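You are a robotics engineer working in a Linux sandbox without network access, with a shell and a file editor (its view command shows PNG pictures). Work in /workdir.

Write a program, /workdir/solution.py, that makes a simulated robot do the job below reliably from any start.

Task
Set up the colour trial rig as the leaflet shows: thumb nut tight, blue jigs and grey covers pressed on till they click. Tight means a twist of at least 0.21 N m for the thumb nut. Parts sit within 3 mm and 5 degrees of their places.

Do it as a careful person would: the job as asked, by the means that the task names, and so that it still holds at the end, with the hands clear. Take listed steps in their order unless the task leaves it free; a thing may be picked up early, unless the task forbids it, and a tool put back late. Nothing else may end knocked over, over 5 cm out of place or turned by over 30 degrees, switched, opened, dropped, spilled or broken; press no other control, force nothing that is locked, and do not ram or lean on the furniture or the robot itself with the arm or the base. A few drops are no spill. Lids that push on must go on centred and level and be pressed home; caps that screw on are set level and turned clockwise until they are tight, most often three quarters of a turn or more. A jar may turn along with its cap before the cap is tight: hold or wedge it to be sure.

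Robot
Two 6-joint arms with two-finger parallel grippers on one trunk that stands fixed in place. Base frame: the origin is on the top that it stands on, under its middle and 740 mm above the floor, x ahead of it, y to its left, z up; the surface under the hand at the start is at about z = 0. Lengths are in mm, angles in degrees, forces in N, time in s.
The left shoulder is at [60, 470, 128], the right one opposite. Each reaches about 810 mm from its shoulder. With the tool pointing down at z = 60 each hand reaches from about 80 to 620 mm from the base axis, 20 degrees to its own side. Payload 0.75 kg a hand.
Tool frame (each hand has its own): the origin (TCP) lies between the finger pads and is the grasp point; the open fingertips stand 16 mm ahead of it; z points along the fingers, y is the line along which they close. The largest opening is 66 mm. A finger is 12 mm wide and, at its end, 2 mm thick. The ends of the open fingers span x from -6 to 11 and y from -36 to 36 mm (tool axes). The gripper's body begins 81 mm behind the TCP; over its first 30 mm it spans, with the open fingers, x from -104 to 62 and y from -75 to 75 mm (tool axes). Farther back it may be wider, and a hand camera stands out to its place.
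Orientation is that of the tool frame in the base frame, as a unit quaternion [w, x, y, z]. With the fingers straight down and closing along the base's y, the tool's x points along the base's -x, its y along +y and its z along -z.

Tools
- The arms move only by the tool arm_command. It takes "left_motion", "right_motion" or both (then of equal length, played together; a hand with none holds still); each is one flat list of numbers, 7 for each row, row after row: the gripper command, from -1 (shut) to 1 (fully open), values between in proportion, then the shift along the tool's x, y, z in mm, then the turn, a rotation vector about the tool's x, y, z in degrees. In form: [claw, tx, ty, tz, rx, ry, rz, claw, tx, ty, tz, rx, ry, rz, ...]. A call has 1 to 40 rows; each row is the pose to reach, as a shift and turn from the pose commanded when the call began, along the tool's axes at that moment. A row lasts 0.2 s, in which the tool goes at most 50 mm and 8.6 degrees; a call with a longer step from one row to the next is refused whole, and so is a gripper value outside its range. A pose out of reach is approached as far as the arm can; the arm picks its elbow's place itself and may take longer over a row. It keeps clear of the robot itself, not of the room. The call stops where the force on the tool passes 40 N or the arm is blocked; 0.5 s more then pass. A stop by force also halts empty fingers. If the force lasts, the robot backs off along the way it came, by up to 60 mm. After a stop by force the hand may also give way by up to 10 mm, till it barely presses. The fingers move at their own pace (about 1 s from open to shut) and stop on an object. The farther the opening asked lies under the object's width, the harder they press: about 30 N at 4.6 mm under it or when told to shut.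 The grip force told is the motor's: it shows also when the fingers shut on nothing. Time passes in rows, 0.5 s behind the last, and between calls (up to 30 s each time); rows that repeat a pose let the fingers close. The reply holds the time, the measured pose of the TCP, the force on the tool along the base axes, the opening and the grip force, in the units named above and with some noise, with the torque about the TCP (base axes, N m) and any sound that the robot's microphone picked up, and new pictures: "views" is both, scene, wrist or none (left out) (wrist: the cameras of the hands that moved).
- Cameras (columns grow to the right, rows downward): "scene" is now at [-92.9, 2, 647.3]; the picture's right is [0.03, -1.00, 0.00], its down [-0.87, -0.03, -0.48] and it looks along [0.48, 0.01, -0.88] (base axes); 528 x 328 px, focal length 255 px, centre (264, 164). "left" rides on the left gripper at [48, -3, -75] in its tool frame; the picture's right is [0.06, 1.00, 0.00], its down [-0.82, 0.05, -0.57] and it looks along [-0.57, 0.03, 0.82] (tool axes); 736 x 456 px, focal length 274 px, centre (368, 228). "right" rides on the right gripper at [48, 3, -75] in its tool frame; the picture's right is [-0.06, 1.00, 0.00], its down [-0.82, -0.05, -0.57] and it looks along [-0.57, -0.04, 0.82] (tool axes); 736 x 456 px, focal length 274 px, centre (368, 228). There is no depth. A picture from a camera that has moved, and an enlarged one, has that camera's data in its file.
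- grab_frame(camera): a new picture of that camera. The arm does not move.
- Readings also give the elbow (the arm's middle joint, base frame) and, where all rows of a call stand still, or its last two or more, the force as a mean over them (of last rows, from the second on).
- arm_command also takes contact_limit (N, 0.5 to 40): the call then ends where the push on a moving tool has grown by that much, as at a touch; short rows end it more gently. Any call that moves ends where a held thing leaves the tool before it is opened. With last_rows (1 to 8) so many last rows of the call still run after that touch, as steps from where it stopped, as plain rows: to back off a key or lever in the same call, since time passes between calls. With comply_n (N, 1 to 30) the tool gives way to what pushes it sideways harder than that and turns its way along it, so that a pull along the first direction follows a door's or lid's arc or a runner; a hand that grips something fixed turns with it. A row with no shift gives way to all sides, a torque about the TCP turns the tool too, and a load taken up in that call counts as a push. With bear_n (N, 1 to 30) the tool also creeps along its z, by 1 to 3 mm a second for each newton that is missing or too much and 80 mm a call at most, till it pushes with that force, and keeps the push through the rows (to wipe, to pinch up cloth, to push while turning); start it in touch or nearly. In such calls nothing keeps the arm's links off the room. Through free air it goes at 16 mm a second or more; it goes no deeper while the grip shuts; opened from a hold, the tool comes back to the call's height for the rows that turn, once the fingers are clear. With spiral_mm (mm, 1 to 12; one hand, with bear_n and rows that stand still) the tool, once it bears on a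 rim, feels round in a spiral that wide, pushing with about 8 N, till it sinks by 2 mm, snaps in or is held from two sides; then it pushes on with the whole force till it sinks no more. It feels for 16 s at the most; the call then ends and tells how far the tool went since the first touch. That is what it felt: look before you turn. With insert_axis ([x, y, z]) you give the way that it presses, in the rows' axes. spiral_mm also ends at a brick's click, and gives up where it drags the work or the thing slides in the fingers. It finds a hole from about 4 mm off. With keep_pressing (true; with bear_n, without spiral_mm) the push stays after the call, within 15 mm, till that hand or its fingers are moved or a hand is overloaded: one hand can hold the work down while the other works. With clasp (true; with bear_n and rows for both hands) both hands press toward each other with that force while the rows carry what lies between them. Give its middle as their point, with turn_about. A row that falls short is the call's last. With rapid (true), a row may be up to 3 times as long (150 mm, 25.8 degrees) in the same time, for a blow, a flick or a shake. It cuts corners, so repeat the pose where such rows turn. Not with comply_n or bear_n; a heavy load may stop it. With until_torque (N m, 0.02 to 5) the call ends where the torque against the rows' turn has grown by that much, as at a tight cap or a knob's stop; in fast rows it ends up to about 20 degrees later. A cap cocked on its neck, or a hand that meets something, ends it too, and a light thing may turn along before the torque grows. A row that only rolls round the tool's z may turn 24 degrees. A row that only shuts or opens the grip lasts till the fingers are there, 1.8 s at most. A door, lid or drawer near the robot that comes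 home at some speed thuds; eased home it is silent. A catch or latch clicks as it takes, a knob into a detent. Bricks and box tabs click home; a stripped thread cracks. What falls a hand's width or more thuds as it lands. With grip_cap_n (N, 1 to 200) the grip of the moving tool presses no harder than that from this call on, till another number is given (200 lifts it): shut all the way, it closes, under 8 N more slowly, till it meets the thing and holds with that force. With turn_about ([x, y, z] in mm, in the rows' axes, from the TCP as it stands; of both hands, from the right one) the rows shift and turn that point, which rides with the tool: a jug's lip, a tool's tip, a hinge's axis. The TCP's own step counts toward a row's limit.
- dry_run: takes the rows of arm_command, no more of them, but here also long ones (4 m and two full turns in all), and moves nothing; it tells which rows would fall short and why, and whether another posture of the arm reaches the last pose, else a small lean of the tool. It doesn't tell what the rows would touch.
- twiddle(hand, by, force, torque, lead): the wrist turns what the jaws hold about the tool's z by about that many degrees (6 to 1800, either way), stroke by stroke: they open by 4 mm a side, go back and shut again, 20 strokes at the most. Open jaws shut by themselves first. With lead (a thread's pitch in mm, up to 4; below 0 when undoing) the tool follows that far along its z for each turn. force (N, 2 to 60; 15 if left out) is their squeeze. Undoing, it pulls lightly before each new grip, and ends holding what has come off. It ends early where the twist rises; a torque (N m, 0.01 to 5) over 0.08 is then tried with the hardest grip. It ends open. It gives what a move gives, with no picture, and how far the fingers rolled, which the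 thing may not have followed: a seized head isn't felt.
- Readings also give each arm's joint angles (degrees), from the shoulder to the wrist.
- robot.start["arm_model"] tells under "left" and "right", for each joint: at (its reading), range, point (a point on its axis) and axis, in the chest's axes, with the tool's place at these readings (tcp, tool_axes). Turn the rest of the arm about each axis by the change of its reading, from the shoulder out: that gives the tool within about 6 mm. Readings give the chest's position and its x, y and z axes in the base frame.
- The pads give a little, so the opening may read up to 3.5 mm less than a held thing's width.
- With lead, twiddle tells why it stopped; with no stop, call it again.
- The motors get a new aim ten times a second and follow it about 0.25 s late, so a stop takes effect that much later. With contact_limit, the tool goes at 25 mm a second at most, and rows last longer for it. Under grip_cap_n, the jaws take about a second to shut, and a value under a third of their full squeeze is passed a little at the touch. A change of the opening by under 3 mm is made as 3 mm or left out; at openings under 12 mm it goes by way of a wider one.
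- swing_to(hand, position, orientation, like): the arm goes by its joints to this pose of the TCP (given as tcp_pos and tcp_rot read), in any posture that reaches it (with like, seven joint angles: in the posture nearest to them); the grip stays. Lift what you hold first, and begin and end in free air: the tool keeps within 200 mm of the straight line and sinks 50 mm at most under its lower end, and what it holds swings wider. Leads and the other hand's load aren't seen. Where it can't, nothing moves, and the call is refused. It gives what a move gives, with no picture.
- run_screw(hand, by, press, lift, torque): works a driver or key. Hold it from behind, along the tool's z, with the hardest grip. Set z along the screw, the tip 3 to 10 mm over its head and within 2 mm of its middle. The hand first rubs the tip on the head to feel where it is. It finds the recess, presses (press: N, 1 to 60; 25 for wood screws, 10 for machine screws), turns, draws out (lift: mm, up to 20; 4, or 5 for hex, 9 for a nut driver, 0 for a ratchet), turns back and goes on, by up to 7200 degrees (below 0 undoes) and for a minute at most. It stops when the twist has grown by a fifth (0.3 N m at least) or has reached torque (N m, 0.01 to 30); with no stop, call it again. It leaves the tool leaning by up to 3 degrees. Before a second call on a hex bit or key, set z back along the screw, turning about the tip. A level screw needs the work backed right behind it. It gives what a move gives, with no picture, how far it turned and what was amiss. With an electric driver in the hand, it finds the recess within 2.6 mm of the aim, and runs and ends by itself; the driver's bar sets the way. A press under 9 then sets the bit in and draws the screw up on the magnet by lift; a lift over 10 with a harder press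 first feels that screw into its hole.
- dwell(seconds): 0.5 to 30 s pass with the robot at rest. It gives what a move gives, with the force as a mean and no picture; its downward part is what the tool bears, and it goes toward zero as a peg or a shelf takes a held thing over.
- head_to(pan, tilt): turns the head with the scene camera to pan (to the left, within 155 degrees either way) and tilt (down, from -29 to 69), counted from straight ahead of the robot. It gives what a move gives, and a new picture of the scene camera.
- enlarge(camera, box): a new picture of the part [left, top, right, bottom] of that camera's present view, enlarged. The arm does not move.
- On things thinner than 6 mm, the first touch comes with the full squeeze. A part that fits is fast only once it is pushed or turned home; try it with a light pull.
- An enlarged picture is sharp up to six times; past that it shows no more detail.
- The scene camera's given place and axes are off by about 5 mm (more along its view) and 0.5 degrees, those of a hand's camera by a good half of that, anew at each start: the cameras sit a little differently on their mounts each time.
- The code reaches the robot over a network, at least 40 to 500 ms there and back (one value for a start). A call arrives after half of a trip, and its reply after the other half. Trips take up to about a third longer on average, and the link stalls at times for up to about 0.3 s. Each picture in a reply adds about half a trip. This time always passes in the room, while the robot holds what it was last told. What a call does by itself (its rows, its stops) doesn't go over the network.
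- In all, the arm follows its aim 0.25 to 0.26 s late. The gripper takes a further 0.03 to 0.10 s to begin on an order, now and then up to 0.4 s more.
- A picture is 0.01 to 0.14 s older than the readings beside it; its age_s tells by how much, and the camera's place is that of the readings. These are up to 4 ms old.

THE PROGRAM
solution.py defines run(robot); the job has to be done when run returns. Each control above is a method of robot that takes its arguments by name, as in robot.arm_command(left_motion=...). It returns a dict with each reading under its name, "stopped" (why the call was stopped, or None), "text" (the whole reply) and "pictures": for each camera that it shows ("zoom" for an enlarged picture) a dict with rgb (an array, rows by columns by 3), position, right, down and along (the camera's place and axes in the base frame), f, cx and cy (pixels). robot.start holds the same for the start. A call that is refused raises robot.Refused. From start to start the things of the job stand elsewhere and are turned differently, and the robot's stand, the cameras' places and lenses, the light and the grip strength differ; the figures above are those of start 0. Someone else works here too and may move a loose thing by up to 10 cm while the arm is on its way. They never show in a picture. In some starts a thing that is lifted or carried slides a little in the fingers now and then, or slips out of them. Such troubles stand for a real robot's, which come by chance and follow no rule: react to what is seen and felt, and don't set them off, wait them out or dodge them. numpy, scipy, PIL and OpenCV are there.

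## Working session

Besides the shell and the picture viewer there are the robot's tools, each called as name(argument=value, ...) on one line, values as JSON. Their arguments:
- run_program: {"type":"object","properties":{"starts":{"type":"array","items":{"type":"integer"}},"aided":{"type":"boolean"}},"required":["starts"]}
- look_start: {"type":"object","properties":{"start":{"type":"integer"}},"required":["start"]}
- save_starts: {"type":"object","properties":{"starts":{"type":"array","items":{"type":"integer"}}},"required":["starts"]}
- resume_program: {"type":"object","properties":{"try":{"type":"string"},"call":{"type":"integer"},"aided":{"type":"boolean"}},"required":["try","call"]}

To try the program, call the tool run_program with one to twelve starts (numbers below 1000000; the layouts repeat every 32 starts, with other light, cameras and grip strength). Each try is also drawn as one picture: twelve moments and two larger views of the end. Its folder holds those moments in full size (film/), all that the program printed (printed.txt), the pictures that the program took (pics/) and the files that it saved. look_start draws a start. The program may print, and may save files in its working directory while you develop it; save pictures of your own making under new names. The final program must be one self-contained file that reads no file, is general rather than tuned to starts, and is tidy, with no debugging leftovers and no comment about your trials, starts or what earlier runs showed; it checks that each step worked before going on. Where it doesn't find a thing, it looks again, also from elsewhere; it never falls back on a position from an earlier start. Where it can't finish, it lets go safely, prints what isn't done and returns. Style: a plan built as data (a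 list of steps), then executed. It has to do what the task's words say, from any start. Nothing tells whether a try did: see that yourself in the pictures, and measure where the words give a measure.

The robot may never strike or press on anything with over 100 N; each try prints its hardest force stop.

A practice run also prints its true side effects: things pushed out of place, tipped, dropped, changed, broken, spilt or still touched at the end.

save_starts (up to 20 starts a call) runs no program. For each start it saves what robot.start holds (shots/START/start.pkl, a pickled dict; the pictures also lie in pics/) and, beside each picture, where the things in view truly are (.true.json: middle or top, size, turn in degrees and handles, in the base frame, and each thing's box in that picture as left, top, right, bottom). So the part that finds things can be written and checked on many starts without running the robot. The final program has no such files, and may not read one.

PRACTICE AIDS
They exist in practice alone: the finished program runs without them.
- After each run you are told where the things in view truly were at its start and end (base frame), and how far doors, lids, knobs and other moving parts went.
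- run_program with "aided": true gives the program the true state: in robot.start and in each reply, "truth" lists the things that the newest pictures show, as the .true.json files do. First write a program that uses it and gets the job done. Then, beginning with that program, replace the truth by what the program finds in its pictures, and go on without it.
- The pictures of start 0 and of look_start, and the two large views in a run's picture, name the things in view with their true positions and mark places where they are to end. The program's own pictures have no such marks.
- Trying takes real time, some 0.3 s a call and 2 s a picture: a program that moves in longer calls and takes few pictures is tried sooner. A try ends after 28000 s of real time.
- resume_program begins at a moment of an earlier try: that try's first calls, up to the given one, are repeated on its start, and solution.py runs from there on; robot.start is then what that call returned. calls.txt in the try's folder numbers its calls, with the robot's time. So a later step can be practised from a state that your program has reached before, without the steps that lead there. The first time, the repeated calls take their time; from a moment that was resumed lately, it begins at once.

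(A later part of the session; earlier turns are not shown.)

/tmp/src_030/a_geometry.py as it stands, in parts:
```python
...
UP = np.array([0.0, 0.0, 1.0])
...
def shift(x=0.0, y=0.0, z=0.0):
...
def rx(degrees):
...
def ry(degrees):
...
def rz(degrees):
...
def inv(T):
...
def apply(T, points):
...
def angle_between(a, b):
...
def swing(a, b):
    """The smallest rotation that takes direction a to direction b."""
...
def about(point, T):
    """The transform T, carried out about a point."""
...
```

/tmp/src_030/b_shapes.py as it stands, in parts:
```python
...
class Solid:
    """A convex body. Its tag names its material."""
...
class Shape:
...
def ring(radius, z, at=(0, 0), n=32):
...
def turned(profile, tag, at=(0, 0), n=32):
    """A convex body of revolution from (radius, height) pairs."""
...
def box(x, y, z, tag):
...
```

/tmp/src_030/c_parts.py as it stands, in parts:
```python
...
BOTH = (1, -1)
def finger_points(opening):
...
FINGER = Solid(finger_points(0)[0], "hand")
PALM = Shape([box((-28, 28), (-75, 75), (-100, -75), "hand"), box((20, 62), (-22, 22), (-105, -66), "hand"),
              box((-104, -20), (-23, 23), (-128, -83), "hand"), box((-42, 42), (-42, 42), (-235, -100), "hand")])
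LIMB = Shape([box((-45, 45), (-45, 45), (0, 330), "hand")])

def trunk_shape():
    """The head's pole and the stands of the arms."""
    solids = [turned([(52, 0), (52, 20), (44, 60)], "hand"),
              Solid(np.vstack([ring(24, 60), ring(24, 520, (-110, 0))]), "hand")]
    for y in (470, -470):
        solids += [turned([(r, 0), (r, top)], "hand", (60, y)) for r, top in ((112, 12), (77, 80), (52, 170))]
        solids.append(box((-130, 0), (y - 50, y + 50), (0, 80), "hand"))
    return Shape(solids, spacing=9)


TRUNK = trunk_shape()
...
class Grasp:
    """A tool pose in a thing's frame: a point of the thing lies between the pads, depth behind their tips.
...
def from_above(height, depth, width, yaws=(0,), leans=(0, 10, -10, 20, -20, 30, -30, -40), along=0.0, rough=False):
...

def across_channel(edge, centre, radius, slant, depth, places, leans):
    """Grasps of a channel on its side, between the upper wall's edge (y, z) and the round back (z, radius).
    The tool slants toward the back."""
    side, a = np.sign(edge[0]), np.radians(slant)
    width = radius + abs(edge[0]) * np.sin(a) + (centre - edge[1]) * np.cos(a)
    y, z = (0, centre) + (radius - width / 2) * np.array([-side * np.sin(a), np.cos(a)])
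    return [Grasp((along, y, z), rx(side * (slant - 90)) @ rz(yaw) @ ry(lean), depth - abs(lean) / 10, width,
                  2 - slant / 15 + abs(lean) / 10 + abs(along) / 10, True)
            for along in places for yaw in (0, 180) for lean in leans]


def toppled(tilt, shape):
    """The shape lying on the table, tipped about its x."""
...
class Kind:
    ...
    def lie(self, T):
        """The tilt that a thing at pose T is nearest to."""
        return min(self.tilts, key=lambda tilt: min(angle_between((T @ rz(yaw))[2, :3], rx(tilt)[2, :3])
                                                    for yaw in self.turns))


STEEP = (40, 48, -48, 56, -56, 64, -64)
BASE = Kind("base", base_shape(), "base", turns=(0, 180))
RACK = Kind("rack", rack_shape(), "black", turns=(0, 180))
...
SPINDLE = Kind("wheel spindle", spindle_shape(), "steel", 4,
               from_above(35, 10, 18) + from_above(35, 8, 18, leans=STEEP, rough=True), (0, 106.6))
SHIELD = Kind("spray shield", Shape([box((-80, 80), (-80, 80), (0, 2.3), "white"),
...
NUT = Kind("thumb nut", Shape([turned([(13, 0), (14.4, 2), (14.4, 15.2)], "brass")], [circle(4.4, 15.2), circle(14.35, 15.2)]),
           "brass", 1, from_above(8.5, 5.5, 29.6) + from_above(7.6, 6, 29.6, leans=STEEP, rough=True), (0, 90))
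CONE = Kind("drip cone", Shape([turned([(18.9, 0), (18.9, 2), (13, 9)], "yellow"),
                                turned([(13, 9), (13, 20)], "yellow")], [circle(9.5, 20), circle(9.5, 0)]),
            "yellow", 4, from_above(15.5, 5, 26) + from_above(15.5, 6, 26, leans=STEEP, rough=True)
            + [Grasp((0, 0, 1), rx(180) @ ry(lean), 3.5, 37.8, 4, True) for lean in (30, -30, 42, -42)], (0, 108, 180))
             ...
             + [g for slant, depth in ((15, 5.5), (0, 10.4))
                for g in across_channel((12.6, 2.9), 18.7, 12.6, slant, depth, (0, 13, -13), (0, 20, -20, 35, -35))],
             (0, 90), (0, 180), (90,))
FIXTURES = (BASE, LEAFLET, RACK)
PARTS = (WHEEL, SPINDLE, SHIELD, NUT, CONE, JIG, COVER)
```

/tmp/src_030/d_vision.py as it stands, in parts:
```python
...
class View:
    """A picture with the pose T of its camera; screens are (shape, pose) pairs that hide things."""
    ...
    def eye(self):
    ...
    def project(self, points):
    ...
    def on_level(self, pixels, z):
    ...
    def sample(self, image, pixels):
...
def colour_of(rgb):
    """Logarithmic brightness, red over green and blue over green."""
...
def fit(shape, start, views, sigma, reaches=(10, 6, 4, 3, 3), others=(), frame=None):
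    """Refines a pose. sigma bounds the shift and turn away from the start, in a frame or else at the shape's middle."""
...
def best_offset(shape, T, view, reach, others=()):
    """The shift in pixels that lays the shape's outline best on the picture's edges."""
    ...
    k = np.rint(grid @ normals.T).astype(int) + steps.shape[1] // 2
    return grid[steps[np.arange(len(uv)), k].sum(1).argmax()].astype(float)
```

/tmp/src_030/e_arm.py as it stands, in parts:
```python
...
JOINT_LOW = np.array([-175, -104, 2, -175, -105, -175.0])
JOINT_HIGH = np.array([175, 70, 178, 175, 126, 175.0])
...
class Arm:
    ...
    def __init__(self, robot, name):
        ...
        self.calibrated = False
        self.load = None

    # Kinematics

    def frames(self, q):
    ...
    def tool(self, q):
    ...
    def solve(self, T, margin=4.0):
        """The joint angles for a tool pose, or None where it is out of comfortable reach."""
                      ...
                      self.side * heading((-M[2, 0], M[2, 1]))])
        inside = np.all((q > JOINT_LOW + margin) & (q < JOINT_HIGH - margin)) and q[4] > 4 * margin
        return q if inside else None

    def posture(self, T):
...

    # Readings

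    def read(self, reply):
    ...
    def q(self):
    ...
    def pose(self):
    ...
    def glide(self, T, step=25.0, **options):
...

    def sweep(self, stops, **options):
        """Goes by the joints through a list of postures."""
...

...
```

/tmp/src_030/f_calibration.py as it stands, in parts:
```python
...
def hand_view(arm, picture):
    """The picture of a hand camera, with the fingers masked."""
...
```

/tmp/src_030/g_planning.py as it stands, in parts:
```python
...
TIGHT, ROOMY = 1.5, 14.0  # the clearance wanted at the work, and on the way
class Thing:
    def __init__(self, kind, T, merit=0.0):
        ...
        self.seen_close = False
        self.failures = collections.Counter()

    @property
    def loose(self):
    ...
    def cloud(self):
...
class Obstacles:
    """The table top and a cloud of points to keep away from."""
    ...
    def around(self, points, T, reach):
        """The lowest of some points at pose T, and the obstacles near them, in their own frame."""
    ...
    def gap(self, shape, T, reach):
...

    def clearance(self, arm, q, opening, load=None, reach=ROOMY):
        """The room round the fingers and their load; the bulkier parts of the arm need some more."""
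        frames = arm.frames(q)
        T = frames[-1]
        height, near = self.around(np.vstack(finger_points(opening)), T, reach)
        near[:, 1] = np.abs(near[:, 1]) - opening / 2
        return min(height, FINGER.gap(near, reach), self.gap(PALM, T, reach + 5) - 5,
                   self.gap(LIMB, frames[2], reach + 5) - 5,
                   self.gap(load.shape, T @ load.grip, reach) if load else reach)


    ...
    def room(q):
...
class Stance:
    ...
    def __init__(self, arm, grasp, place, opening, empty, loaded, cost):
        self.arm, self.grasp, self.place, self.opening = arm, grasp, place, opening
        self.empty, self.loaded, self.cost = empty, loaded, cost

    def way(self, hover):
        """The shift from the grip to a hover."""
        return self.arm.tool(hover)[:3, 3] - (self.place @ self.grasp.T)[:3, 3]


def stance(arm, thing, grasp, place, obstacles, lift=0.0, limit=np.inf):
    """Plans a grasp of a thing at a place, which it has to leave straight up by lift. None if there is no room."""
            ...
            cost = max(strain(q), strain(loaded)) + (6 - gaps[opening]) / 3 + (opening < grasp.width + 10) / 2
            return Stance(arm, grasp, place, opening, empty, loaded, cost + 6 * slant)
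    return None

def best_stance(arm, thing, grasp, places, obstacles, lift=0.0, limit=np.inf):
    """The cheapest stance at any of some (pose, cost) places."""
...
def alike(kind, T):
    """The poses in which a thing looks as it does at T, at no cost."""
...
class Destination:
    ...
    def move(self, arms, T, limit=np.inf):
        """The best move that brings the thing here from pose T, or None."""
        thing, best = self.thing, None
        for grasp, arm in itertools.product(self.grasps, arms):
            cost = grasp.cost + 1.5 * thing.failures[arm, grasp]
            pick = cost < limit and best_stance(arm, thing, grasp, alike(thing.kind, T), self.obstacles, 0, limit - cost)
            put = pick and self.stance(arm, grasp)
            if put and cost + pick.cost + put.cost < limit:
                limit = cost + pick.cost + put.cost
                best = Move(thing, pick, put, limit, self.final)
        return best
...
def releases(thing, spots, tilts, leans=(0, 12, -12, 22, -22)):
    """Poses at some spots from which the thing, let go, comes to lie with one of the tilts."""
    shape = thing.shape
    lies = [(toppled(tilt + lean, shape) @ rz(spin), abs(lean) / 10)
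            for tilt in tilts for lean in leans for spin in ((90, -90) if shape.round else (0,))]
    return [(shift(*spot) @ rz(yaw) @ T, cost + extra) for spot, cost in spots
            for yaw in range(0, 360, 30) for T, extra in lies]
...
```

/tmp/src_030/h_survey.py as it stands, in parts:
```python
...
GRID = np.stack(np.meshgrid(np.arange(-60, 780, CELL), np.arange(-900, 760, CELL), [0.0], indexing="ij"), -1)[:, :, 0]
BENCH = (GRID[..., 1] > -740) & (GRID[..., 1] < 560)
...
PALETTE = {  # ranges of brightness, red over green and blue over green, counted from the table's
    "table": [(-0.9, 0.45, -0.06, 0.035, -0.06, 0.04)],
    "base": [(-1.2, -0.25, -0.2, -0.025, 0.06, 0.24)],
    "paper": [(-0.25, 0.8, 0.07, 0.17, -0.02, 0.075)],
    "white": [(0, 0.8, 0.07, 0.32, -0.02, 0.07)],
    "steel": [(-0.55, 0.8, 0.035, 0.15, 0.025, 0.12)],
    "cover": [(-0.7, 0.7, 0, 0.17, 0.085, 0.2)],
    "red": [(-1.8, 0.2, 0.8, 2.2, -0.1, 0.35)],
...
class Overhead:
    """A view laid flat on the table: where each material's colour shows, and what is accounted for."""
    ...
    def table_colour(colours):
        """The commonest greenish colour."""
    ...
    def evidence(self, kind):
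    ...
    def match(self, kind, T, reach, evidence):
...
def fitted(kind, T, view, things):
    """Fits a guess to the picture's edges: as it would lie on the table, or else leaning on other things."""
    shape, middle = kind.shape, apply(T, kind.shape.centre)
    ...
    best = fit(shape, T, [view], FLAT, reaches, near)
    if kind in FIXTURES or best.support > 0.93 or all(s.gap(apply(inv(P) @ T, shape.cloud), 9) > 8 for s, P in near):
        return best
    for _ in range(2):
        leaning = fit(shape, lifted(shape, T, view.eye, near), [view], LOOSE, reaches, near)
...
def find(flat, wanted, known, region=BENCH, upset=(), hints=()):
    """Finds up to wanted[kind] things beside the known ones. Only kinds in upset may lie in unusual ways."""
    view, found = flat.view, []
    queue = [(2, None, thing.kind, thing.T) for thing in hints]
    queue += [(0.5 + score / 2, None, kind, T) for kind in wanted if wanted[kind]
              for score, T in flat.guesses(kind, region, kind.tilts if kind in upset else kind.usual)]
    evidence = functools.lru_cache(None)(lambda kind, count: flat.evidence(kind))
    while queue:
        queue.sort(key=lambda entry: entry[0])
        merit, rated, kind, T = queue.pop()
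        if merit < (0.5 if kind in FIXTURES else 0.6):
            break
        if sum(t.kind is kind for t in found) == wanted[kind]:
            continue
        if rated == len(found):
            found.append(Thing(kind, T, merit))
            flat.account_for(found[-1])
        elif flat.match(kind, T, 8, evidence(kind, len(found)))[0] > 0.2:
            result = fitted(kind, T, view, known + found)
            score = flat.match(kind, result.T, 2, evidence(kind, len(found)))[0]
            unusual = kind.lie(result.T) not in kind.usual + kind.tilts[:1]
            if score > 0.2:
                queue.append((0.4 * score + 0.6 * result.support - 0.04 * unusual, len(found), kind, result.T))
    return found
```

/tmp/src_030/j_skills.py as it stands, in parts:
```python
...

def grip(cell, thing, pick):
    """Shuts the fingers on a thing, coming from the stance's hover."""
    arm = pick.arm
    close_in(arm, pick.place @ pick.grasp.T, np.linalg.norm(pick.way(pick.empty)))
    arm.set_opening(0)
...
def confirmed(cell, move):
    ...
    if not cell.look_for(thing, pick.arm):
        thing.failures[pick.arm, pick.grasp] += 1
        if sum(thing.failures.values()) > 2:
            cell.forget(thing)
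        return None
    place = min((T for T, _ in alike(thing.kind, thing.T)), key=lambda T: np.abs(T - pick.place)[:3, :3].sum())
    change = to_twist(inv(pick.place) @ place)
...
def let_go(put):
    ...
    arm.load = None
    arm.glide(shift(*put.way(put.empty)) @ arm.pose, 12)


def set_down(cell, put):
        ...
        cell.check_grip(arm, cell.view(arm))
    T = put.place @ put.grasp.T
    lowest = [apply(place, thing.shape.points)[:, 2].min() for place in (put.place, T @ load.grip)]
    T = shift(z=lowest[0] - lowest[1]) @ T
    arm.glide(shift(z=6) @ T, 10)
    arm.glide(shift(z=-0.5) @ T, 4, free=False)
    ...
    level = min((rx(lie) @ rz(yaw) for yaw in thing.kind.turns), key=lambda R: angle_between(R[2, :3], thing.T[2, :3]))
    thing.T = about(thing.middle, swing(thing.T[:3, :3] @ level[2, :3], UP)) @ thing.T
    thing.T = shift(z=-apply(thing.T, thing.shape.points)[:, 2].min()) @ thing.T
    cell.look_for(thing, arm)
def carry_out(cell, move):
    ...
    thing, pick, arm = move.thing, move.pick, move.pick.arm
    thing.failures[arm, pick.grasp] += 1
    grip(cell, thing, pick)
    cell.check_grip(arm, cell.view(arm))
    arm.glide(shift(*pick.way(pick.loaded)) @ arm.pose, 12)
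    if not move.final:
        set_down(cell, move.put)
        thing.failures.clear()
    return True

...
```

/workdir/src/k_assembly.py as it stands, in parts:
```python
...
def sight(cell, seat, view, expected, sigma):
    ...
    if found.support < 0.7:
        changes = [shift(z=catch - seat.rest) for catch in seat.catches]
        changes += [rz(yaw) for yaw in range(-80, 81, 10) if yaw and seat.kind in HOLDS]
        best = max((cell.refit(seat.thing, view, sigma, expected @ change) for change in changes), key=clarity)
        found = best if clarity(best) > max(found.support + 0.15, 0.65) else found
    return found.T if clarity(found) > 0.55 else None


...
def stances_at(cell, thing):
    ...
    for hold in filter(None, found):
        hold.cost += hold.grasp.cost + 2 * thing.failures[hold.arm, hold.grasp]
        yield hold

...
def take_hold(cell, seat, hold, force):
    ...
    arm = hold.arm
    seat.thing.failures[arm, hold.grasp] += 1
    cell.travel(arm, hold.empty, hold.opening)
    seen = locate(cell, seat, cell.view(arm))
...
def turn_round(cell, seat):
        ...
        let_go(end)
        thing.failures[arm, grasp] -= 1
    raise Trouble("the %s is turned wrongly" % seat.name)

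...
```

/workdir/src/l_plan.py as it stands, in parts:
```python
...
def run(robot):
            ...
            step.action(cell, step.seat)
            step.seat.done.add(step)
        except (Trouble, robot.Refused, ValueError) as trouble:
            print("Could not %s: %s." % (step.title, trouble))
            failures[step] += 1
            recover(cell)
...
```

```bash
cd /workdir; cat > /tmp/a.py <<'E'
import sys; sys.path.insert(0,'/workdir/dev')
from n1 import *
ims=[]
for run,c in (('030_start8',638),('030_start10',142)):
    v=views(run,[c])[0]; th=things_of(v.d); v.screens=[(TRUNK,np.eye(4))]
    flat=Overhead(v,[t for t in th if not t.loose])
    col=colour_of(v.rgb); bare=flat.open&BENCH&(GRID[...,0]>60)
    tc=flat.table_colour(v.sample(col,v.project(GRID))[bare]); col=col-tc; print(tc)
    im=np.zeros_like(v.rgb)
    for tag,k in dict(table=(0,90,0),steel=(255,255,255),black=(0,0,200),cover=(200,150,200),jig=(255,120,0),yellow=(255,255,0)).items():
        im[np.any([cv2.inRange(col,r[::2],r[1::2]) for r in PALETTE[tag]],0)]=k
    if c==638:
        for p in ((378,90),(378,150),(398,130),(225,70),(450,100),(300,100),(600,100),(500,30)): print(p,col[p[1],p[0]].round(3))
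    ims+=[v.rgb,im]
sheet(ims,2,scale=0.75)
E
python3 /tmp/a.py
```

```text
[ 5.1  -0.13 -0.01]
(378, 90) [-0.56  0.01  0.13]
(378, 150) [-0.52  0.01  0.13]
(398, 130) [-0.84 -0.03  0.09]
(225, 70) [0.03 0.04 0.12]
(450, 100) [-0.28 -0.04 -0.  ]
(300, 100) [-0.01 -0.01 -0.  ]
(600, 100) [-0.18 -0.02  0.01]
(500, 30) [-0.21 -0.04 -0.  ]
[ 4.9  -0.18  0.03]
```

View /tmp/m1.png

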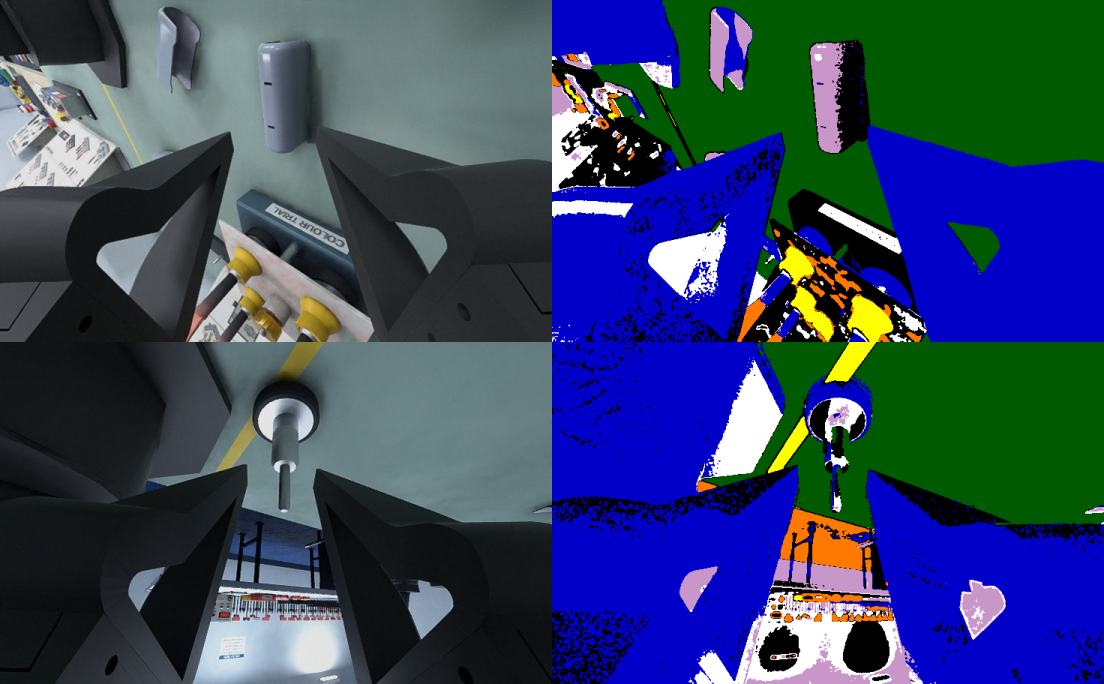

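```bash
cd /workdir; cat > /tmp/ed.py <<'E'
import sys
def sub(f,a,b,n=1):
    p='/workdir/src/'+f; s=open(p).read()
    assert s.count(a)>=1,(f,'MISSING',a[:60])
    assert n==0 or s.count(a)==n,(f,'COUNT',s.count(a),a[:60])
    open(p,'w').write(s.replace(a,b))
E
cat > /tmp/a.py <<'E'
import sys; sys.path.insert(0,'/tmp')
from ed import sub
# ---- parts
sub('c_parts.py','''def trunk_shape():
    """The head's pole and the stands of the arms."""
    solids = [turned([(52, 0), (52, 20), (44, 60)], "hand"),
              Solid(np.vstack([ring(24, 60), ring(24, 520, (-110, 0))]), "hand")]
    for y in (470, -470):
        solids += [turned([(r, 0), (r, top)], "hand", (60, y)) for r, top in ((112, 12), (77, 80), (52, 170))]
        solids.append(box((-130, 0), (y - 50, y + 50), (0, 80), "hand"))
    return Shape(solids, spacing=9)
''','''def trunk_shape():
    """The head's pole and the stands of the arms."""
    solids = [turned([(52, 0), (52, 20), (44, 60)], "hand"),
              Solid(np.vstack([ring(24, 60), ring(24, 520, (-110, 0))]), "hand")]
    for y in (470, -470):
        solids += [turned([(r, 0), (r, top)], "hand", (60, y)) for r, top in ((112, 12), (77, 80), (52, 170))]
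        solids.append(box((-130, 0), (y - 50, y + 50), (0, 80), "hand"))
    return Shape(solids, spacing=9)
''')
sub('c_parts.py','''def across_channel(edge, centre, radius, slant, depth, places, leans):
    """Grasps of a channel on its side, between the upper wall's edge (y, z) and the round back (z, radius).
    The tool slants toward the back."""
    side, a = np.sign(edge[0]), np.radians(slant)
    width = radius + abs(edge[0]) * np.sin(a) + (centre - edge[1]) * np.cos(a)
    y, z = (0, centre) + (radius - width / 2) * np.array([-side * np.sin(a), np.cos(a)])
    return [Grasp((along, y, z), rx(side * (slant - 90)) @ rz(yaw) @ ry(lean), depth - abs(lean) / 10, width,
                  2 - slant / 15 + abs(lean) / 10 + abs(along) / 10, True)
''','''def from_side(height, depth, width):
    """Grasps of a round thing that has fallen over."""
    return ([Grasp((0, 0, height), ry(way * lean), depth, width, 4, True) for lean in (80, 95, 110, 125) for way in BOTH]
            + from_above(height, depth + 2.5, width, leans=(40, 48, -48, 56, -56, 64, -64), rough=True))


def across_channel(edge, centre, radius, slant, depth, places, leans):
    """Grasps of a channel on its side, between the upper wall's edge (y, z) and the round back (z, radius).
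    The tool slants toward the back; slanting the other way, it takes the lower wall's edge."""
    side, a = np.sign(edge[0]), np.radians(slant)
    width = radius + abs(edge[0] * np.sin(a)) + (centre - edge[1]) * np.cos(a)
    y, z = (0, centre) + (radius - width / 2) * np.array([-side * np.sin(a), np.cos(a)])
    return [Grasp((along, y, z), rx(side * (slant - 90)) @ rz(yaw) @ ry(lean), depth - abs(lean) / 10, width,
                  abs(2 - abs(slant) / 15) + abs(lean) / 10 + abs(along) / 10, True)
''')
sub('c_parts.py','''STEEP = (40, 48, -48, 56, -56, 64, -64)
''','')
sub('c_parts.py','from_above(35, 10, 18) + from_above(35, 8, 18, leans=STEEP, rough=True)','from_above(35, 10, 18) + from_side(35, 5.5, 18)')
sub('c_parts.py','from_above(7.6, 6, 29.6, leans=STEEP, rough=True)','from_side(7.6, 3.5, 29.6)')
sub('c_parts.py','from_above(15.5, 6, 26, leans=STEEP, rough=True)','from_side(15.5, 3.5, 26)')
sub('c_parts.py','''                for g in across_channel((12.6, 2.9), 18.7, 12.6, slant, depth, (0, 13, -13), (0, 20, -20, 35, -35))],
             (0, 90), (0, 180), (90,))''','''                for g in across_channel((12.6, 2.9), 18.7, 12.6, slant, depth, (0, 13, -13), (0, 20, -20, 35, -35))]
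             + [g for slant in (-35, -50) for g in across_channel((12.6, 2.9), 18.7, 12.6, slant, 5, [0], (0, 20, -20))]
             + [Grasp((0, 0, 12), rx(180) @ rz(yaw) @ ry(lean), 5, 25.2, 4, True) for yaw in (0, 180) for lean in (0, 20, -20)],
             (0, 90, 112, 135, 157, 180), (0, 180), (90,))''')
# ---- vision
sub('d_vision.py','''    return grid[steps[np.arange(len(uv)), k].sum(1).argmax()].astype(float)
''','''    return grid[steps[np.arange(len(uv)), k].sum(1).argmax()].astype(float)


def slid(shape, T, view, mm, others=()):
    """The pose shifted on its level, by up to about so many mm, to where its outline lies best on the edges."""
    middle = apply(T, shape.centre)
    reach = int(np.clip(mm * view.f / np.linalg.norm(middle - view.eye), 4, 30))
    pixel = view.project(middle) + best_offset(shape, T, view, reach, others)
    return shift(*(view.on_level(pixel, middle[2]) - middle)) @ T
''')
# ---- arm
sub('e_arm.py','''        inside = np.all((q > JOINT_LOW + margin) & (q < JOINT_HIGH - margin)) and q[4] > 4 * margin
''','''        inside = np.all((q - self.offsets > JOINT_LOW + margin) & (q - self.offsets < JOINT_HIGH - margin))
''')
sub('e_arm.py','''        return q if inside else None
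''','''        return q if inside and q[4] > 4 * margin else None
''')
sub('e_arm.py','''        self.load = None

    # Kinematics''','''        self.load = None
        self.tried = []  # the tool poses at which the present step has worked on a thing

    # Kinematics''')
sub('e_arm.py','''    # Readings
''','''    def sameness(self, T):
        """How much of what was tried lies near a tool pose."""
        return sum(np.exp(-np.square(np.linalg.norm((T - other)[:3], axis=0) / (0.35, 0.35, 0.35, 25)).sum())
                   for other in self.tried)

    # Readings
''')
sub('e_arm.py','''    def sweep(self, stops''','''    def draw(self, way):
        """Shifts the tool along a straight way, or as much of it as is in reach."""
        goals = [shift(*(way * share)) @ self.pose for share in np.linspace(1, 0.3, 8)]
        self.glide(next((T for T in goals if self.solve(T, 1.5) is not None), goals[0]), 12)

    def sweep(self, stops''')
# ---- planning
sub('g_planning.py','''        self.failures = collections.Counter()
''','''        self.misses = 0
''')
sub('g_planning.py','''    def clearance(self, arm, q, opening, load=None, reach=ROOMY):
        """The room round the fingers and their load; the bulkier parts of the arm need some more."""
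        frames = arm.frames(q)
        T = frames[-1]
        height, near = self.around(np.vstack(finger_points(opening)), T, reach)
        near[:, 1] = np.abs(near[:, 1]) - opening / 2
        return min(height, FINGER.gap(near, reach), self.gap(PALM, T, reach + 5) - 5,
                   self.gap(LIMB, frames[2], reach + 5) - 5,
                   self.gap(load.shape, T @ load.grip, reach) if load else reach)
''','''    def finger_gap(self, T, opening, reach):
        height, near = self.around(np.vstack(finger_points(opening)), T, reach)
        near[:, 1] = np.abs(near[:, 1]) - opening / 2
        return min(height, FINGER.gap(near, reach))

    def clearance(self, arm, q, opening, load=None, reach=ROOMY):
        """The room round the fingers and their load; the bulkier parts of the arm need some more.
        Near its own stand the robot may refuse to move, so there the hand counts as having little room."""
        frames = arm.frames(q)
        T = frames[-1]
        return min(self.finger_gap(T, opening, reach), self.gap(PALM, T, reach + 5) - 5,
                   self.gap(LIMB, frames[2], reach + 5) - 5,
                   self.gap(load.shape, T @ load.grip, reach) if load else reach,
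                   np.interp(stand_gap(arm, T, opening), (0, 22, 34), (TIGHT, 4, reach + ROOMY)))


STANDS = Obstacles([TRUNK.cloud[np.abs(TRUNK.cloud[:, 1]) > 300]])


def stand_gap(arm, T, opening):
    if np.linalg.norm((T[:3, 3] - 100 * T[:3, 2] - arm.shoulder)[:2]) > 300:
        return np.inf
    near = STANDS.around(PALM.points * (1, 1, 1.01) + (0, 0, 0), T, 130)[1]
    fingers = np.c_[near[:, 0], np.abs(near[:, 1]) - opening / 2, near[:, 2]]
    return min(PALM.gap(near, 34), FINGER.gap(fingers, 34))
''')
sub('g_planning.py','''    near = STANDS.around(PALM.points * (1, 1, 1.01) + (0, 0, 0), T, 130)[1]
''','''    near = STANDS.around(np.vstack([*finger_points(opening), PALM.points]), T, 34)[1]
''')
sub('g_planning.py','''cost + 6 * slant)''','''cost + 6 * slant + 3 * arm.sameness(T))''')
sub('g_planning.py','''            cost = grasp.cost + 1.5 * thing.failures[arm, grasp]
''','''            cost = grasp.cost
''')
sub('g_planning.py','''            cost = grasp.cost
            pick = cost < limit and best_stance(arm, thing, grasp, alike(thing.kind, T), self.obstacles, 0, limit - cost)
            put = pick and self.stance(arm, grasp)
            if put and cost + pick.cost + put.cost < limit:
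                limit = cost + pick.cost + put.cost
''','''            pick = grasp.cost < limit and best_stance(arm, thing, grasp, places, self.obstacles, 0, limit - grasp.cost)
            put = pick and self.stance(arm, grasp)
            if put and grasp.cost + pick.cost + put.cost < limit:
                limit = grasp.cost + pick.cost + put.cost
''')
sub('g_planning.py','''        thing, best = self.thing, None
''','''        thing, places, best = self.thing, alike(self.thing.kind, T), None
''')
sub('g_planning.py','''    """Poses at some spots from which the thing, let go, comes to lie with one of the tilts."""
    shape = thing.shape
    lies = [(toppled(tilt + lean, shape) @ rz(spin), abs(lean) / 10)
            for tilt in tilts for lean in leans for spin in ((90, -90) if shape.round else (0,))]
''','''    """Poses at some spots from which the thing, let go, comes to lie with one of the tilts, the first if it can be."""
    shape = thing.shape
    lies = [(toppled(tilt + lean, shape) @ rz(spin), abs(lean) / 10 + rank)
            for rank, tilt in enumerate(tilts) for lean in leans for spin in ((90, -90) if shape.round else (0,))
            if thing.kind.lie(rx(tilt + lean)) == tilt]
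''')
# ---- survey
sub('h_survey.py','''    "cover": [(-0.7, 0.7, 0, 0.17, 0.085, 0.2)],''','''    "cover": [(-0.7, 0.7, 0, 0.17, 0.085, 0.2), (-1.1, -0.3, -0.06, 0.17, 0.065, 0.2)],''')
# ---- skills
sub('j_skills.py','''        thing.failures[pick.arm, pick.grasp] += 1
        if sum(thing.failures.values()) > 2:
            cell.forget(thing)
        return None
''','''        pick.arm.tried.append(pick.tool)
        thing.misses += 1
        if thing.misses > 2:
            cell.forget(thing)
        return None
''')
sub('j_skills.py','''    arm.glide(shift(*put.way(put.empty)) @ arm.pose, 12)
''','''    arm.draw(put.way(put.empty))
''')
sub('j_skills.py','''    thing.failures[arm, pick.grasp] += 1
    grip(cell, thing, pick)
    cell.check_grip(arm, cell.view(arm))
    arm.glide(shift(*pick.way(pick.loaded)) @ arm.pose, 12)
    if not move.final:
        set_down(cell, move.put)
        thing.failures.clear()
''','''    arm.tried.append(pick.tool)
    grip(thing, pick)
    cell.check_grip(arm, cell.view(arm))
    arm.draw(pick.way(pick.loaded))
    arm.tried.append(move.put.tool)
    if not move.final:
        set_down(cell, move.put)
''')
sub('j_skills.py','def grip(cell, thing, pick):','def grip(thing, pick):')
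sub('j_skills.py','close_in(arm, pick.place @ pick.grasp.T,','close_in(arm, pick.tool,')
sub('j_skills.py','    T = put.place @ put.grasp.T\n    lowest = [apply(place, thing.shape.points)[:, 2].min() for place in (put.place, T @ load.grip)]\n    T = shift(z=lowest[0] - lowest[1]) @ T\n',
 '    lowest = [apply(place, thing.shape.points)[:, 2].min() for place in (put.place, put.tool @ load.grip)]\n    T = shift(z=lowest[0] - lowest[1]) @ put.tool\n')
sub('g_planning.py','''        self.empty, self.loaded, self.cost = empty, loaded, cost
''','''        self.empty, self.loaded, self.cost, self.tool = empty, loaded, cost, place @ grasp.T
''')
sub('g_planning.py','(self.place @ self.grasp.T)[:3, 3]','self.tool[:3, 3]')
# ---- assembly
sub('k_assembly.py','''    thing.failures.clear()
''','')
sub('k_assembly.py','''        hold.cost += hold.grasp.cost + 2 * thing.failures[hold.arm, hold.grasp]
''','''        hold.cost += hold.grasp.cost
''')
sub('k_assembly.py','''    seat.thing.failures[arm, hold.grasp] += 1
''','''    arm.tried.append(hold.tool)
''')
sub('k_assembly.py','''        thing.failures[arm, grasp] -= 1
''','')
sub('k_assembly.py','''        changes = [shift(z=catch - seat.rest) for catch in seat.catches]
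''','''        changes = [shift(z=catch - seat.rest) for catch in seat.catches]
        changes += [inv(expected) @ slid(seat.kind.shape, expected, view, 5, cell.neighbours(seat.thing))]
''')
sub('k_assembly.py','''    return found.T if clarity(found) > 0.55 else None
''','''    return found.T if clarity(found) > (0.3 if sigma is SURE and found.support > 0.75 else 0.55) else None
''')
sub('l_plan.py','''            step.seat.done.add(step)
''','''            step.seat.done.add(step)
            for arm in cell.arms:
                arm.tried.clear()
''')
E
python3 /tmp/a.py; grep -n "failures" src/*.py
```

```text
src/l_plan.py:81:    cell, plan, failures = Cell(robot, seats), make_plan(seats), collections.Counter()
src/l_plan.py:84:        if not undone or failures[undone[0]] == ATTEMPTS:
src/l_plan.py:94:            failures[step] += 1
```

```bash
cd /workdir; cat > /tmp/a.py <<'E'
import sys; sys.path.insert(0,'/tmp')
from ed import sub
sub('h_survey.py','''    """Fits a guess to the picture's edges: as it would lie on the table, or else leaning on other things."""''',
'''    """Fits a guess to the picture's edges: as it would lie on the table, or else leaning, perhaps on other things."""''')
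sub('h_survey.py','''    if kind in FIXTURES or best.support > 0.93 or all(s.gap(apply(inv(P) @ T, shape.cloud), 9) > 8 for s, P in near):
        return best
''','''    if kind in PARTS and best.support < 0.75:
        best = max(best, fit(shape, slid(shape, T, view, 9, near), [view], FLAT, reaches, near), key=lambda f: f.support)
    free = kind.is_usual(T) and all(other.gap(apply(inv(place) @ T, shape.cloud), 9) > 8 for other, place in near)
    if kind in FIXTURES or best.support > 0.93 or free:
        return best
''')
sub('h_survey.py','''    """Finds up to wanted[kind] things beside the known ones. Only kinds in upset may lie in unusual ways."""
    view, found = flat.view, []
    queue = [(2, None, thing.kind, thing.T) for thing in hints]
    queue += [(0.5 + score / 2, None, kind, T) for kind in wanted if wanted[kind]
''','''    """Finds up to wanted[kind] things beside the known ones. Only kinds in upset may lie in unusual ways.
    Shiny things take on the table's colour, so for one that is expected (a hint) a clear outline is enough."""
    view, found = flat.view, []
    queue = [(2, None, thing.kind, thing.T, True) for thing in hints]
    queue += [(0.5 + score / 2, None, kind, T, False) for kind in wanted if wanted[kind]
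''')
sub('h_survey.py','''        merit, rated, kind, T = queue.pop()
''','''        merit, rated, kind, T, expected = queue.pop()
''')
sub('h_survey.py','''        if sum(t.kind is kind for t in found) == wanted[kind]:
            continue
''','''        apart = [np.linalg.norm(t.middle - apply(T, kind.shape.centre)) for t in found if t.kind is kind]
        if len(apart) == wanted[kind] or min(apart, default=np.inf) < 14:
            continue
''')
sub('h_survey.py','''        elif flat.match(kind, T, 8, evidence(kind, len(found)))[0] > 0.2:
''','''        elif expected or flat.match(kind, T, 8, evidence(kind, len(found)))[0] > 0.2:
''')
sub('h_survey.py','''            unusual = kind.lie(result.T) not in kind.usual + kind.tilts[:1]
            if score > 0.2:
                queue.append((0.4 * score + 0.6 * result.support - 0.04 * unusual, len(found), kind, result.T))
''','''            score = max(score, 0.45) if expected and result.support * min(result.count / 50, 1) > 0.7 else score
            if score > 0.2:
                merit = 0.4 * score + 0.6 * result.support - (0 if expected or kind.is_usual(result.T) else 0.04)
                queue.append((merit, len(found), kind, result.T, expected))
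''')
sub('c_parts.py','''                                                    for yaw in self.turns))
''','''                                                    for yaw in self.turns))

    def is_usual(self, T):
        return self.lie(T) in self.usual + self.tilts[:1]
''')
sub('j_skills.py','''    thing.T = about(thing.middle, swing(thing.T[:3, :3] @ level[2, :3], UP)) @ thing.T
''','''    foot = min(apply(thing.T, thing.shape.points), key=lambda point: point[2])
    thing.T = about(foot, swing(thing.T[:3, :3] @ level[2, :3], UP)) @ thing.T
''')
E
python3 /tmp/a.py
cat > dev/reg.py <<'E'
"""replay take_stock on logged hand views; compare with truth.  reg.py SRC RUN..."""
import sys,re,glob as gl; sys.path.insert(0,'/workdir/dev')
import dv
if sys.argv[1]!='src':
    def load(names=None):
        for f in sorted(gl.glob(sys.argv[1]+'/*.py')): exec(compile(open(f).read(),f,'exec'),dv.G)
        return dv.G
    dv.load=load
from n1 import *
HINT=os.environ.get('HINT','1')=='1'
def one(run):
    tr=open('/workdir/runs/%s/trace.txt'%run).read(); calls={int(c) for c in re.findall(r'^\[(\d+)\]  stock',tr,re.M)}; seats=make_seats(); n=bad=0; t0=time.process_time()
    for d in pickle.load(open('/workdir/runs/%s/log.pkl'%run,'rb')):
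        if d['call'] not in calls or 'tool' not in d: continue
        v=View(dict(rgb=cv2.imdecode(d['jpg'],1),f=d['f'],cx=d['c'][0],cy=d['c'][1]),d['T'])
        class A: pose=d['tool']; mount=inv(d['tool'])@d['T']; width=d['width']; calibrated=True
        v.blocked=hand_view(A,dict(rgb=v.rgb,f=v.f,cx=v.c[0],cy=v.c[1])).blocked; v.screens=[(TRUNK,np.eye(4))]
        c=Cell.__new__(Cell); c.arms=[]; c.things=things_of(d,seats); c.clutter=np.zeros((0,3)); c.upset={KINDS[k] for k in d['upset']}
        if not c.loose(): continue
        T=d['tool']; th=min(c.loose(),key=lambda t:np.linalg.norm(np.cross(t.middle-T[:3,3],T[:3,2]))); centre=th.middle
        if np.linalg.norm(np.cross(centre-T[:3,3],T[:3,2]))>45: continue
        if not HINT: c.things.remove(th); c.upset.add(th.kind)
        c.take_stock(v,centre,th.shape.radius+65)
        tru=[t for t in d['truth'] if th.kind.name.split()[-1] in t['name'] and np.linalg.norm(np.array(t['centre'])-centre)<30]
        got=[t for t in c.loose(th.kind) if np.linalg.norm(t.middle-centre)<30 and t.merit>0]; n+=1
        fake=[t for t in c.loose() if t.merit>0 and np.linalg.norm(t.middle-centre)<th.shape.radius+65 and not any(t.kind.name.split()[-1] in u['name'] and np.linalg.norm(np.array(u['centre'])-t.middle)<22 for u in d['truth'])]
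        ok=len(got)==len(tru) and not fake and all(min(abs(angle_between(g.T[:3,2],UP)-t['tilt']) for t in tru)<8 for g in got)
        if not ok: bad+=1; print(run,d['call'],th.kind.name,'true',[(t['centre'],t['tilt']) for t in tru],'got',[(g.middle.round(),round(angle_between(g.T[:3,2],UP)),round(g.merit,2)) for g in got],'FAKE',[(g.kind.name,g.middle.round(),round(g.merit,2)) for g in fake],flush=True)
    print(run,n,'views',bad,'bad','%.0fs'%(time.process_time()-t0),flush=True)
for r in sys.argv[2:]: one(r)
E
nproc; (for r in 2 5 8 10; do timeout 500 python3 dev/reg.py src 030_start$r; done > /tmp/r1.txt 2>&1 &  for r in 11 12 13 15; do timeout 500 python3 dev/reg.py src 030_start$r; done > /tmp/r2.txt 2>&1; wait); cut -c1-220 /tmp/r1.txt /tmp/r2.txt
```

```text
2
030_start2 371 trial jig true [([414.0, -304.0, 14.0], 80)] got [(array([ 413., -301.,   13.]), 81, np.float32(0.85))] FAKE [('trial jig', array([ 431., -407.,    9.]), np.float32(0.91))]
030_start2 480 trial jig true [([419.0, -144.0, 14.0], 95)] got [(array([ 414., -143.,   13.]), 96, np.float32(0.88))] FAKE [('primed cover', array([ 345., -177.,   12.]), np.float32(0.85))]
030_start2 482 trial jig true [([419.0, -144.0, 14.0], 95)] got [(array([ 414., -142.,   13.]), 96, np.float32(0.87))] FAKE [('primed cover', array([ 344., -177.,   12.]), np.float32(0.88))]
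030_start2 652 primed cover true [] got [(array([ 254., -170.,   16.]), 0, np.float32(0.83))] FAKE [('primed cover', array([ 254., -170.,   16.]), np.float32(0.83))]
030_start2 654 primed cover true [] got [(array([ 255., -170.,   16.]), 0, np.float32(0.83))] FAKE [('primed cover', array([ 255., -170.,   16.]), np.float32(0.83))]
030_start2 821 primed cover true [] got [(array([ 254., -169.,   16.]), 0, np.float32(0.82))] FAKE [('primed cover', array([ 254., -169.,   16.]), np.float32(0.82))]
030_start2 823 primed cover true [] got [(array([ 254., -169.,   15.]), 0, np.float32(0.84))] FAKE [('primed cover', array([ 254., -169.,   15.]), np.float32(0.84))]
030_start2 869 primed cover true [] got [(array([149., -92.,  13.]), 90, np.float32(0.89))] FAKE [('primed cover', array([149., -92.,  13.]), np.float32(0.89))]
030_start2 871 primed cover true [] got [(array([149., -92.,  12.]), 93, np.float32(0.86))] FAKE [('primed cover', array([149., -92.,  12.]), np.float32(0.86))]
030_start2 885 primed cover true [] got [(array([149., -80.,  16.]), 0, np.float32(0.79))] FAKE [('primed cover', array([149., -80.,  16.]), np.float32(0.79))]
030_start2 887 primed cover true [] got [(array([148., -80.,  15.]), 0, np.float32(0.84))] FAKE [('primed cover', array([148., -80.,  15.]), np.float32(0.84))]
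030_start2 1156 primed cover true [([322.0, -366.0, 21.0], 171)] got [(array([ 322., -363.,   15.]), 180, np.float32(0.81))] FAKE []
030_start2 1176 primed cover true [([322.0, -366.0, 21.0], 171)] got [(array([ 322., -363.,   15.]), 180, np.float32(0.84))] FAKE []
030_start2 1194 primed cover true [([322.0, -366.0, 21.0], 171)] got [(array([ 322., -363.,   15.]), 180, np.float32(0.82))] FAKE []
030_start2 1198 primed cover true [([322.0, -366.0, 21.0], 171)] got [(array([ 322., -363.,   15.]), 180, np.float32(0.81))] FAKE []
030_start2 1200 primed cover true [([322.0, -366.0, 21.0], 171)] got [(array([ 322., -363.,   15.]), 180, np.float32(0.84))] FAKE []
030_start2 1216 primed cover true [([322.0, -366.0, 21.0], 171)] got [(array([ 324., -365.,   12.]), 109, np.float32(0.78))] FAKE []
030_start2 1218 primed cover true [([322.0, -366.0, 21.0], 171)] got [(array([ 322., -363.,   14.]), 180, np.float32(0.86))] FAKE []
030_start2 1222 primed cover true [([322.0, -366.0, 21.0], 171)] got [(array([ 323., -364.,   15.]), 180, np.float32(0.74))] FAKE []
030_start2 1224 primed cover true [([322.0, -366.0, 21.0], 171)] got [(array([ 320., -361.,   12.]), 111, np.float32(0.79))] FAKE []
030_start2 61 views 20 bad 43s
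030_start5 509 trial jig true [] got [(array([ 431., -339.,   21.]), 101, np.float32(0.79))] FAKE [('trial jig', array([ 431., -339.,   21.]), np.float32(0.79))]
030_start5 511 trial jig true [] got [(array([ 431., -338.,   18.]), 99, np.float32(0.84))] FAKE [('trial jig', array([ 431., -338.,   18.]), np.float32(0.84))]
030_start5 717 primed cover true [] got [(array([ 279., -441.,   13.]), 90, np.float32(0.93))] FAKE [('primed cover', array([ 279., -441.,   13.]), np.float32(0.93))]
030_start5 730 primed cover true [] got [(array([ 253., -337.,   16.]), 0, np.float32(0.92))] FAKE [('primed cover', array([ 253., -337.,   16.]), np.float32(0.92))]
030_start5 732 primed cover true [] got [(array([ 253., -337.,   16.]), 0, np.float32(0.86))] FAKE [('primed cover', array([ 253., -337.,   16.]), np.float32(0.86))]
030_start5 762 primed cover true [] got [(array([ 187., -214.,   13.]), 90, np.float32(0.95))] FAKE [('primed cover', array([ 187., -214.,   13.]), np.float32(0.95))]
030_start5 777 primed cover true [] got [(array([134., -91.,  16.]), 0, np.float32(0.77))] FAKE [('primed cover', array([134., -91.,  16.]), np.float32(0.77))]
030_start5 779 primed cover true [] got [(array([134., -91.,  15.]), 0, np.float32(0.85))] FAKE [('primed cover', array([134., -91.,  15.]), np.float32(0.85))]
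030_start5 31 views 8 bad 17s
030_start8 55 trial jig true [] got [(array([ 288., -104.,   52.]), 109, np.float32(0.93))] FAKE [('trial jig', array([ 288., -104.,   52.]), np.float32(0.93))]
030_start8 70 trial jig true [] got [(array([ 170., -172.,    8.]), 87, np.float32(0.93))] FAKE [('trial jig', array([ 170., -172.,    8.]), np.float32(0.93))]
030_start8 554 trial jig true [] got [(array([ 170., -172.,    8.]), 87, np.float32(0.94))] FAKE [('trial jig', array([ 170., -172.,    8.]), np.float32(0.94))]
030_start8 567 trial jig true [] got [(array([130., -92.,   8.]), 87, np.float32(0.94))] FAKE [('trial jig', array([130., -92.,   8.]), np.float32(0.94))]
030_start8 569 trial jig true [] got [(array([130., -92.,   8.]), 87, np.float32(0.87))] FAKE [('trial jig', array([130., -92.,   8.]), np.float32(0.87))]
030_start8 571 trial jig true [] got [(array([130., -92.,   8.]), 87, np.float32(0.89))] FAKE [('trial jig', array([130., -92.,   8.]), np.float32(0.89))]
030_start8 573 trial jig true [] got [(array([130., -92.,   8.]), 87, np.float32(0.91))] FAKE [('trial jig', array([130., -92.,   8.]), np.float32(0.91))]
030_start8 625 primed cover true [] got [(array([ 172., -311.,   13.]), 90, np.float32(0.9))] FAKE [('primed cover', array([ 172., -311.,   13.]), np.float32(0.9)), ('primed cover', array([ 104., -235.,   13.]), np.float
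030_start8 638 primed cover true [] got [(array([ 130., -102.,   15.]), 0, np.float32(0.75))] FAKE [('primed cover', array([ 130., -102.,   15.]), np.float32(0.75))]
030_start8 676 primed cover true [] got [(array([128., -92.,  15.]), 0, np.float32(0.81))] FAKE [('primed cover', array([128., -92.,  15.]), np.float32(0.81))]
030_start8 38 views 10 bad 24s
030_start10 76 views 0 bad 31s
030_start11 9 views 0 bad 3s
030_start12 295 drip cone true [([488.0, -189.0, 10.0], 0)] got [(array([ 488., -193.,   10.]), 0, np.float32(0.95))] FAKE [('trial jig', array([ 492., -276.,   13.]), np.float32(0.9))]
030_start12 384 trial jig true [([162.0, -283.0, 8.0], 87)] got [(array([ 161., -284.,    9.]), 87, np.float32(0.88))] FAKE [('primed cover', array([  84., -233.,   13.]), np.float32(0.8))]
030_start12 526 trial jig true [] got [(array([ 493., -276.,   13.]), 82, np.float32(0.84))] FAKE [('trial jig', array([ 493., -276.,   13.]), np.float32(0.84))]
030_start12 582 primed cover true [] got [(array([ 260., -458.,   13.]), 90, np.float32(0.89))] FAKE [('primed cover', array([ 260., -458.,   13.]), np.float32(0.89))]
030_start12 602 primed cover true [] got [(array([ 260., -459.,   13.]), 90, np.float32(0.91))] FAKE [('primed cover', array([ 260., -459.,   13.]), np.float32(0.91))]
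030_start12 622 primed cover true [] got [(array([ 260., -458.,   13.]), 90, np.float32(0.92))] FAKE [('primed cover', array([ 260., -458.,   13.]), np.float32(0.92))]
030_start12 642 primed cover true [] got [(array([ 260., -459.,   13.]), 90, np.float32(0.9))] FAKE [('primed cover', array([ 260., -459.,   13.]), np.float32(0.9))]
030_start12 677 primed cover true [] got [(array([ 150., -153.,   13.]), 90, np.float32(0.88))] FAKE [('primed cover', array([ 150., -153.,   13.]), np.float32(0.88))]
030_start12 692 primed cover true [] got [(array([ 148., -142.,   15.]), 0, np.float32(0.86))] FAKE [('primed cover', array([ 148., -142.,   15.]), np.float32(0.86))]
030_start12 722 primed cover true [] got [(array([ 261., -459.,   13.]), 90, np.float32(0.9))] FAKE [('primed cover', array([ 261., -459.,   13.]), np.float32(0.9))]
030_start12 735 primed cover true [] got [(array([ 289., -371.,   13.]), 90, np.float32(0.81))] FAKE [('primed cover', array([ 289., -371.,   13.]), np.float32(0.81))]
030_start12 737 primed cover true [] got [(array([ 289., -372.,   11.]), 97, np.float32(0.89))] FAKE [('primed cover', array([ 289., -372.,   11.]), np.float32(0.89))]
030_start12 750 primed cover true [] got [(array([ 297., -371.,   16.]), 0, np.float32(0.88))] FAKE [('primed cover', array([ 297., -371.,   16.]), np.float32(0.88))]
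030_start12 752 primed cover true [] got [(array([ 298., -371.,   15.]), 0, np.float32(0.88))] FAKE [('primed cover', array([ 298., -371.,   15.]), np.float32(0.88))]
030_start12 108 views 14 bad 114s
030_start13 507 trial jig true [] got [(array([ 243., -306.,    8.]), 87, np.float32(0.9))] FAKE [('trial jig', array([ 243., -306.,    8.]), np.float32(0.9))]
030_start13 1052 primed cover true [] got [(array([ 149., -107.,   12.]), 90, np.float32(0.93))] FAKE [('primed cover', array([ 149., -107.,   12.]), np.float32(0.93))]
030_start13 1067 primed cover true [] got [(array([ 150., -101.,   15.]), 0, np.float32(0.87))] FAKE [('primed cover', array([ 150., -101.,   15.]), np.float32(0.87))]
030_start13 51 views 3 bad 28s
030_start15 386 trial jig true [([354.0, -382.0, 8.0], 87)] got [(array([ 353., -380.,    9.]), 87, np.float32(0.86))] FAKE [('primed cover', array([ 362., -444.,   12.]), np.float32(0.92)), ('trial jig', array([ 447., -
030_start15 558 trial jig true [] got [(array([ 447., -322.,   14.]), 97, np.float32(0.92))] FAKE [('trial jig', array([ 447., -322.,   14.]), np.float32(0.92))]
030_start15 572 trial jig true [] got [(array([ 169., -268.,    9.]), 87, np.float32(0.94))] FAKE [('trial jig', array([ 169., -268.,    9.]), np.float32(0.94))]
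030_start15 574 trial jig true [] got [(array([ 170., -268.,    9.]), 88, np.float32(0.86))] FAKE [('trial jig', array([ 170., -268.,    9.]), np.float32(0.86))]
030_start15 626 trial jig true [([596.0, -261.0, 8.0], 87)] got [(array([ 594., -254.,    9.]), 87, np.float32(0.91))] FAKE [('primed cover', array([ 602., -327.,   13.]), np.float32(0.88))]
030_start15 826 primed cover true [] got [(array([ 362., -443.,   12.]), 90, np.float32(0.88))] FAKE [('primed cover', array([ 362., -443.,   12.]), np.float32(0.88))]
030_start15 839 primed cover true [] got [(array([ 249., -167.,   13.]), 90, np.float32(0.88))] FAKE [('primed cover', array([ 249., -167.,   13.]), np.float32(0.88))]
030_start15 841 primed cover true [] got [(array([ 250., -167.,   13.]), 90, np.float32(0.86))] FAKE [('primed cover', array([ 250., -167.,   13.]), np.float32(0.86))]
030_start15 856 primed cover true [] got [(array([150., -85.,  15.]), 0, np.float32(0.83))] FAKE [('primed cover', array([150., -85.,  15.]), np.float32(0.83))]
030_start15 858 primed cover true [] got [(array([150., -86.,  15.]), 0, np.float32(0.84))] FAKE [('primed cover', array([150., -86.,  15.]), np.float32(0.84))]
030_start15 45 views 10 bad 27s
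```

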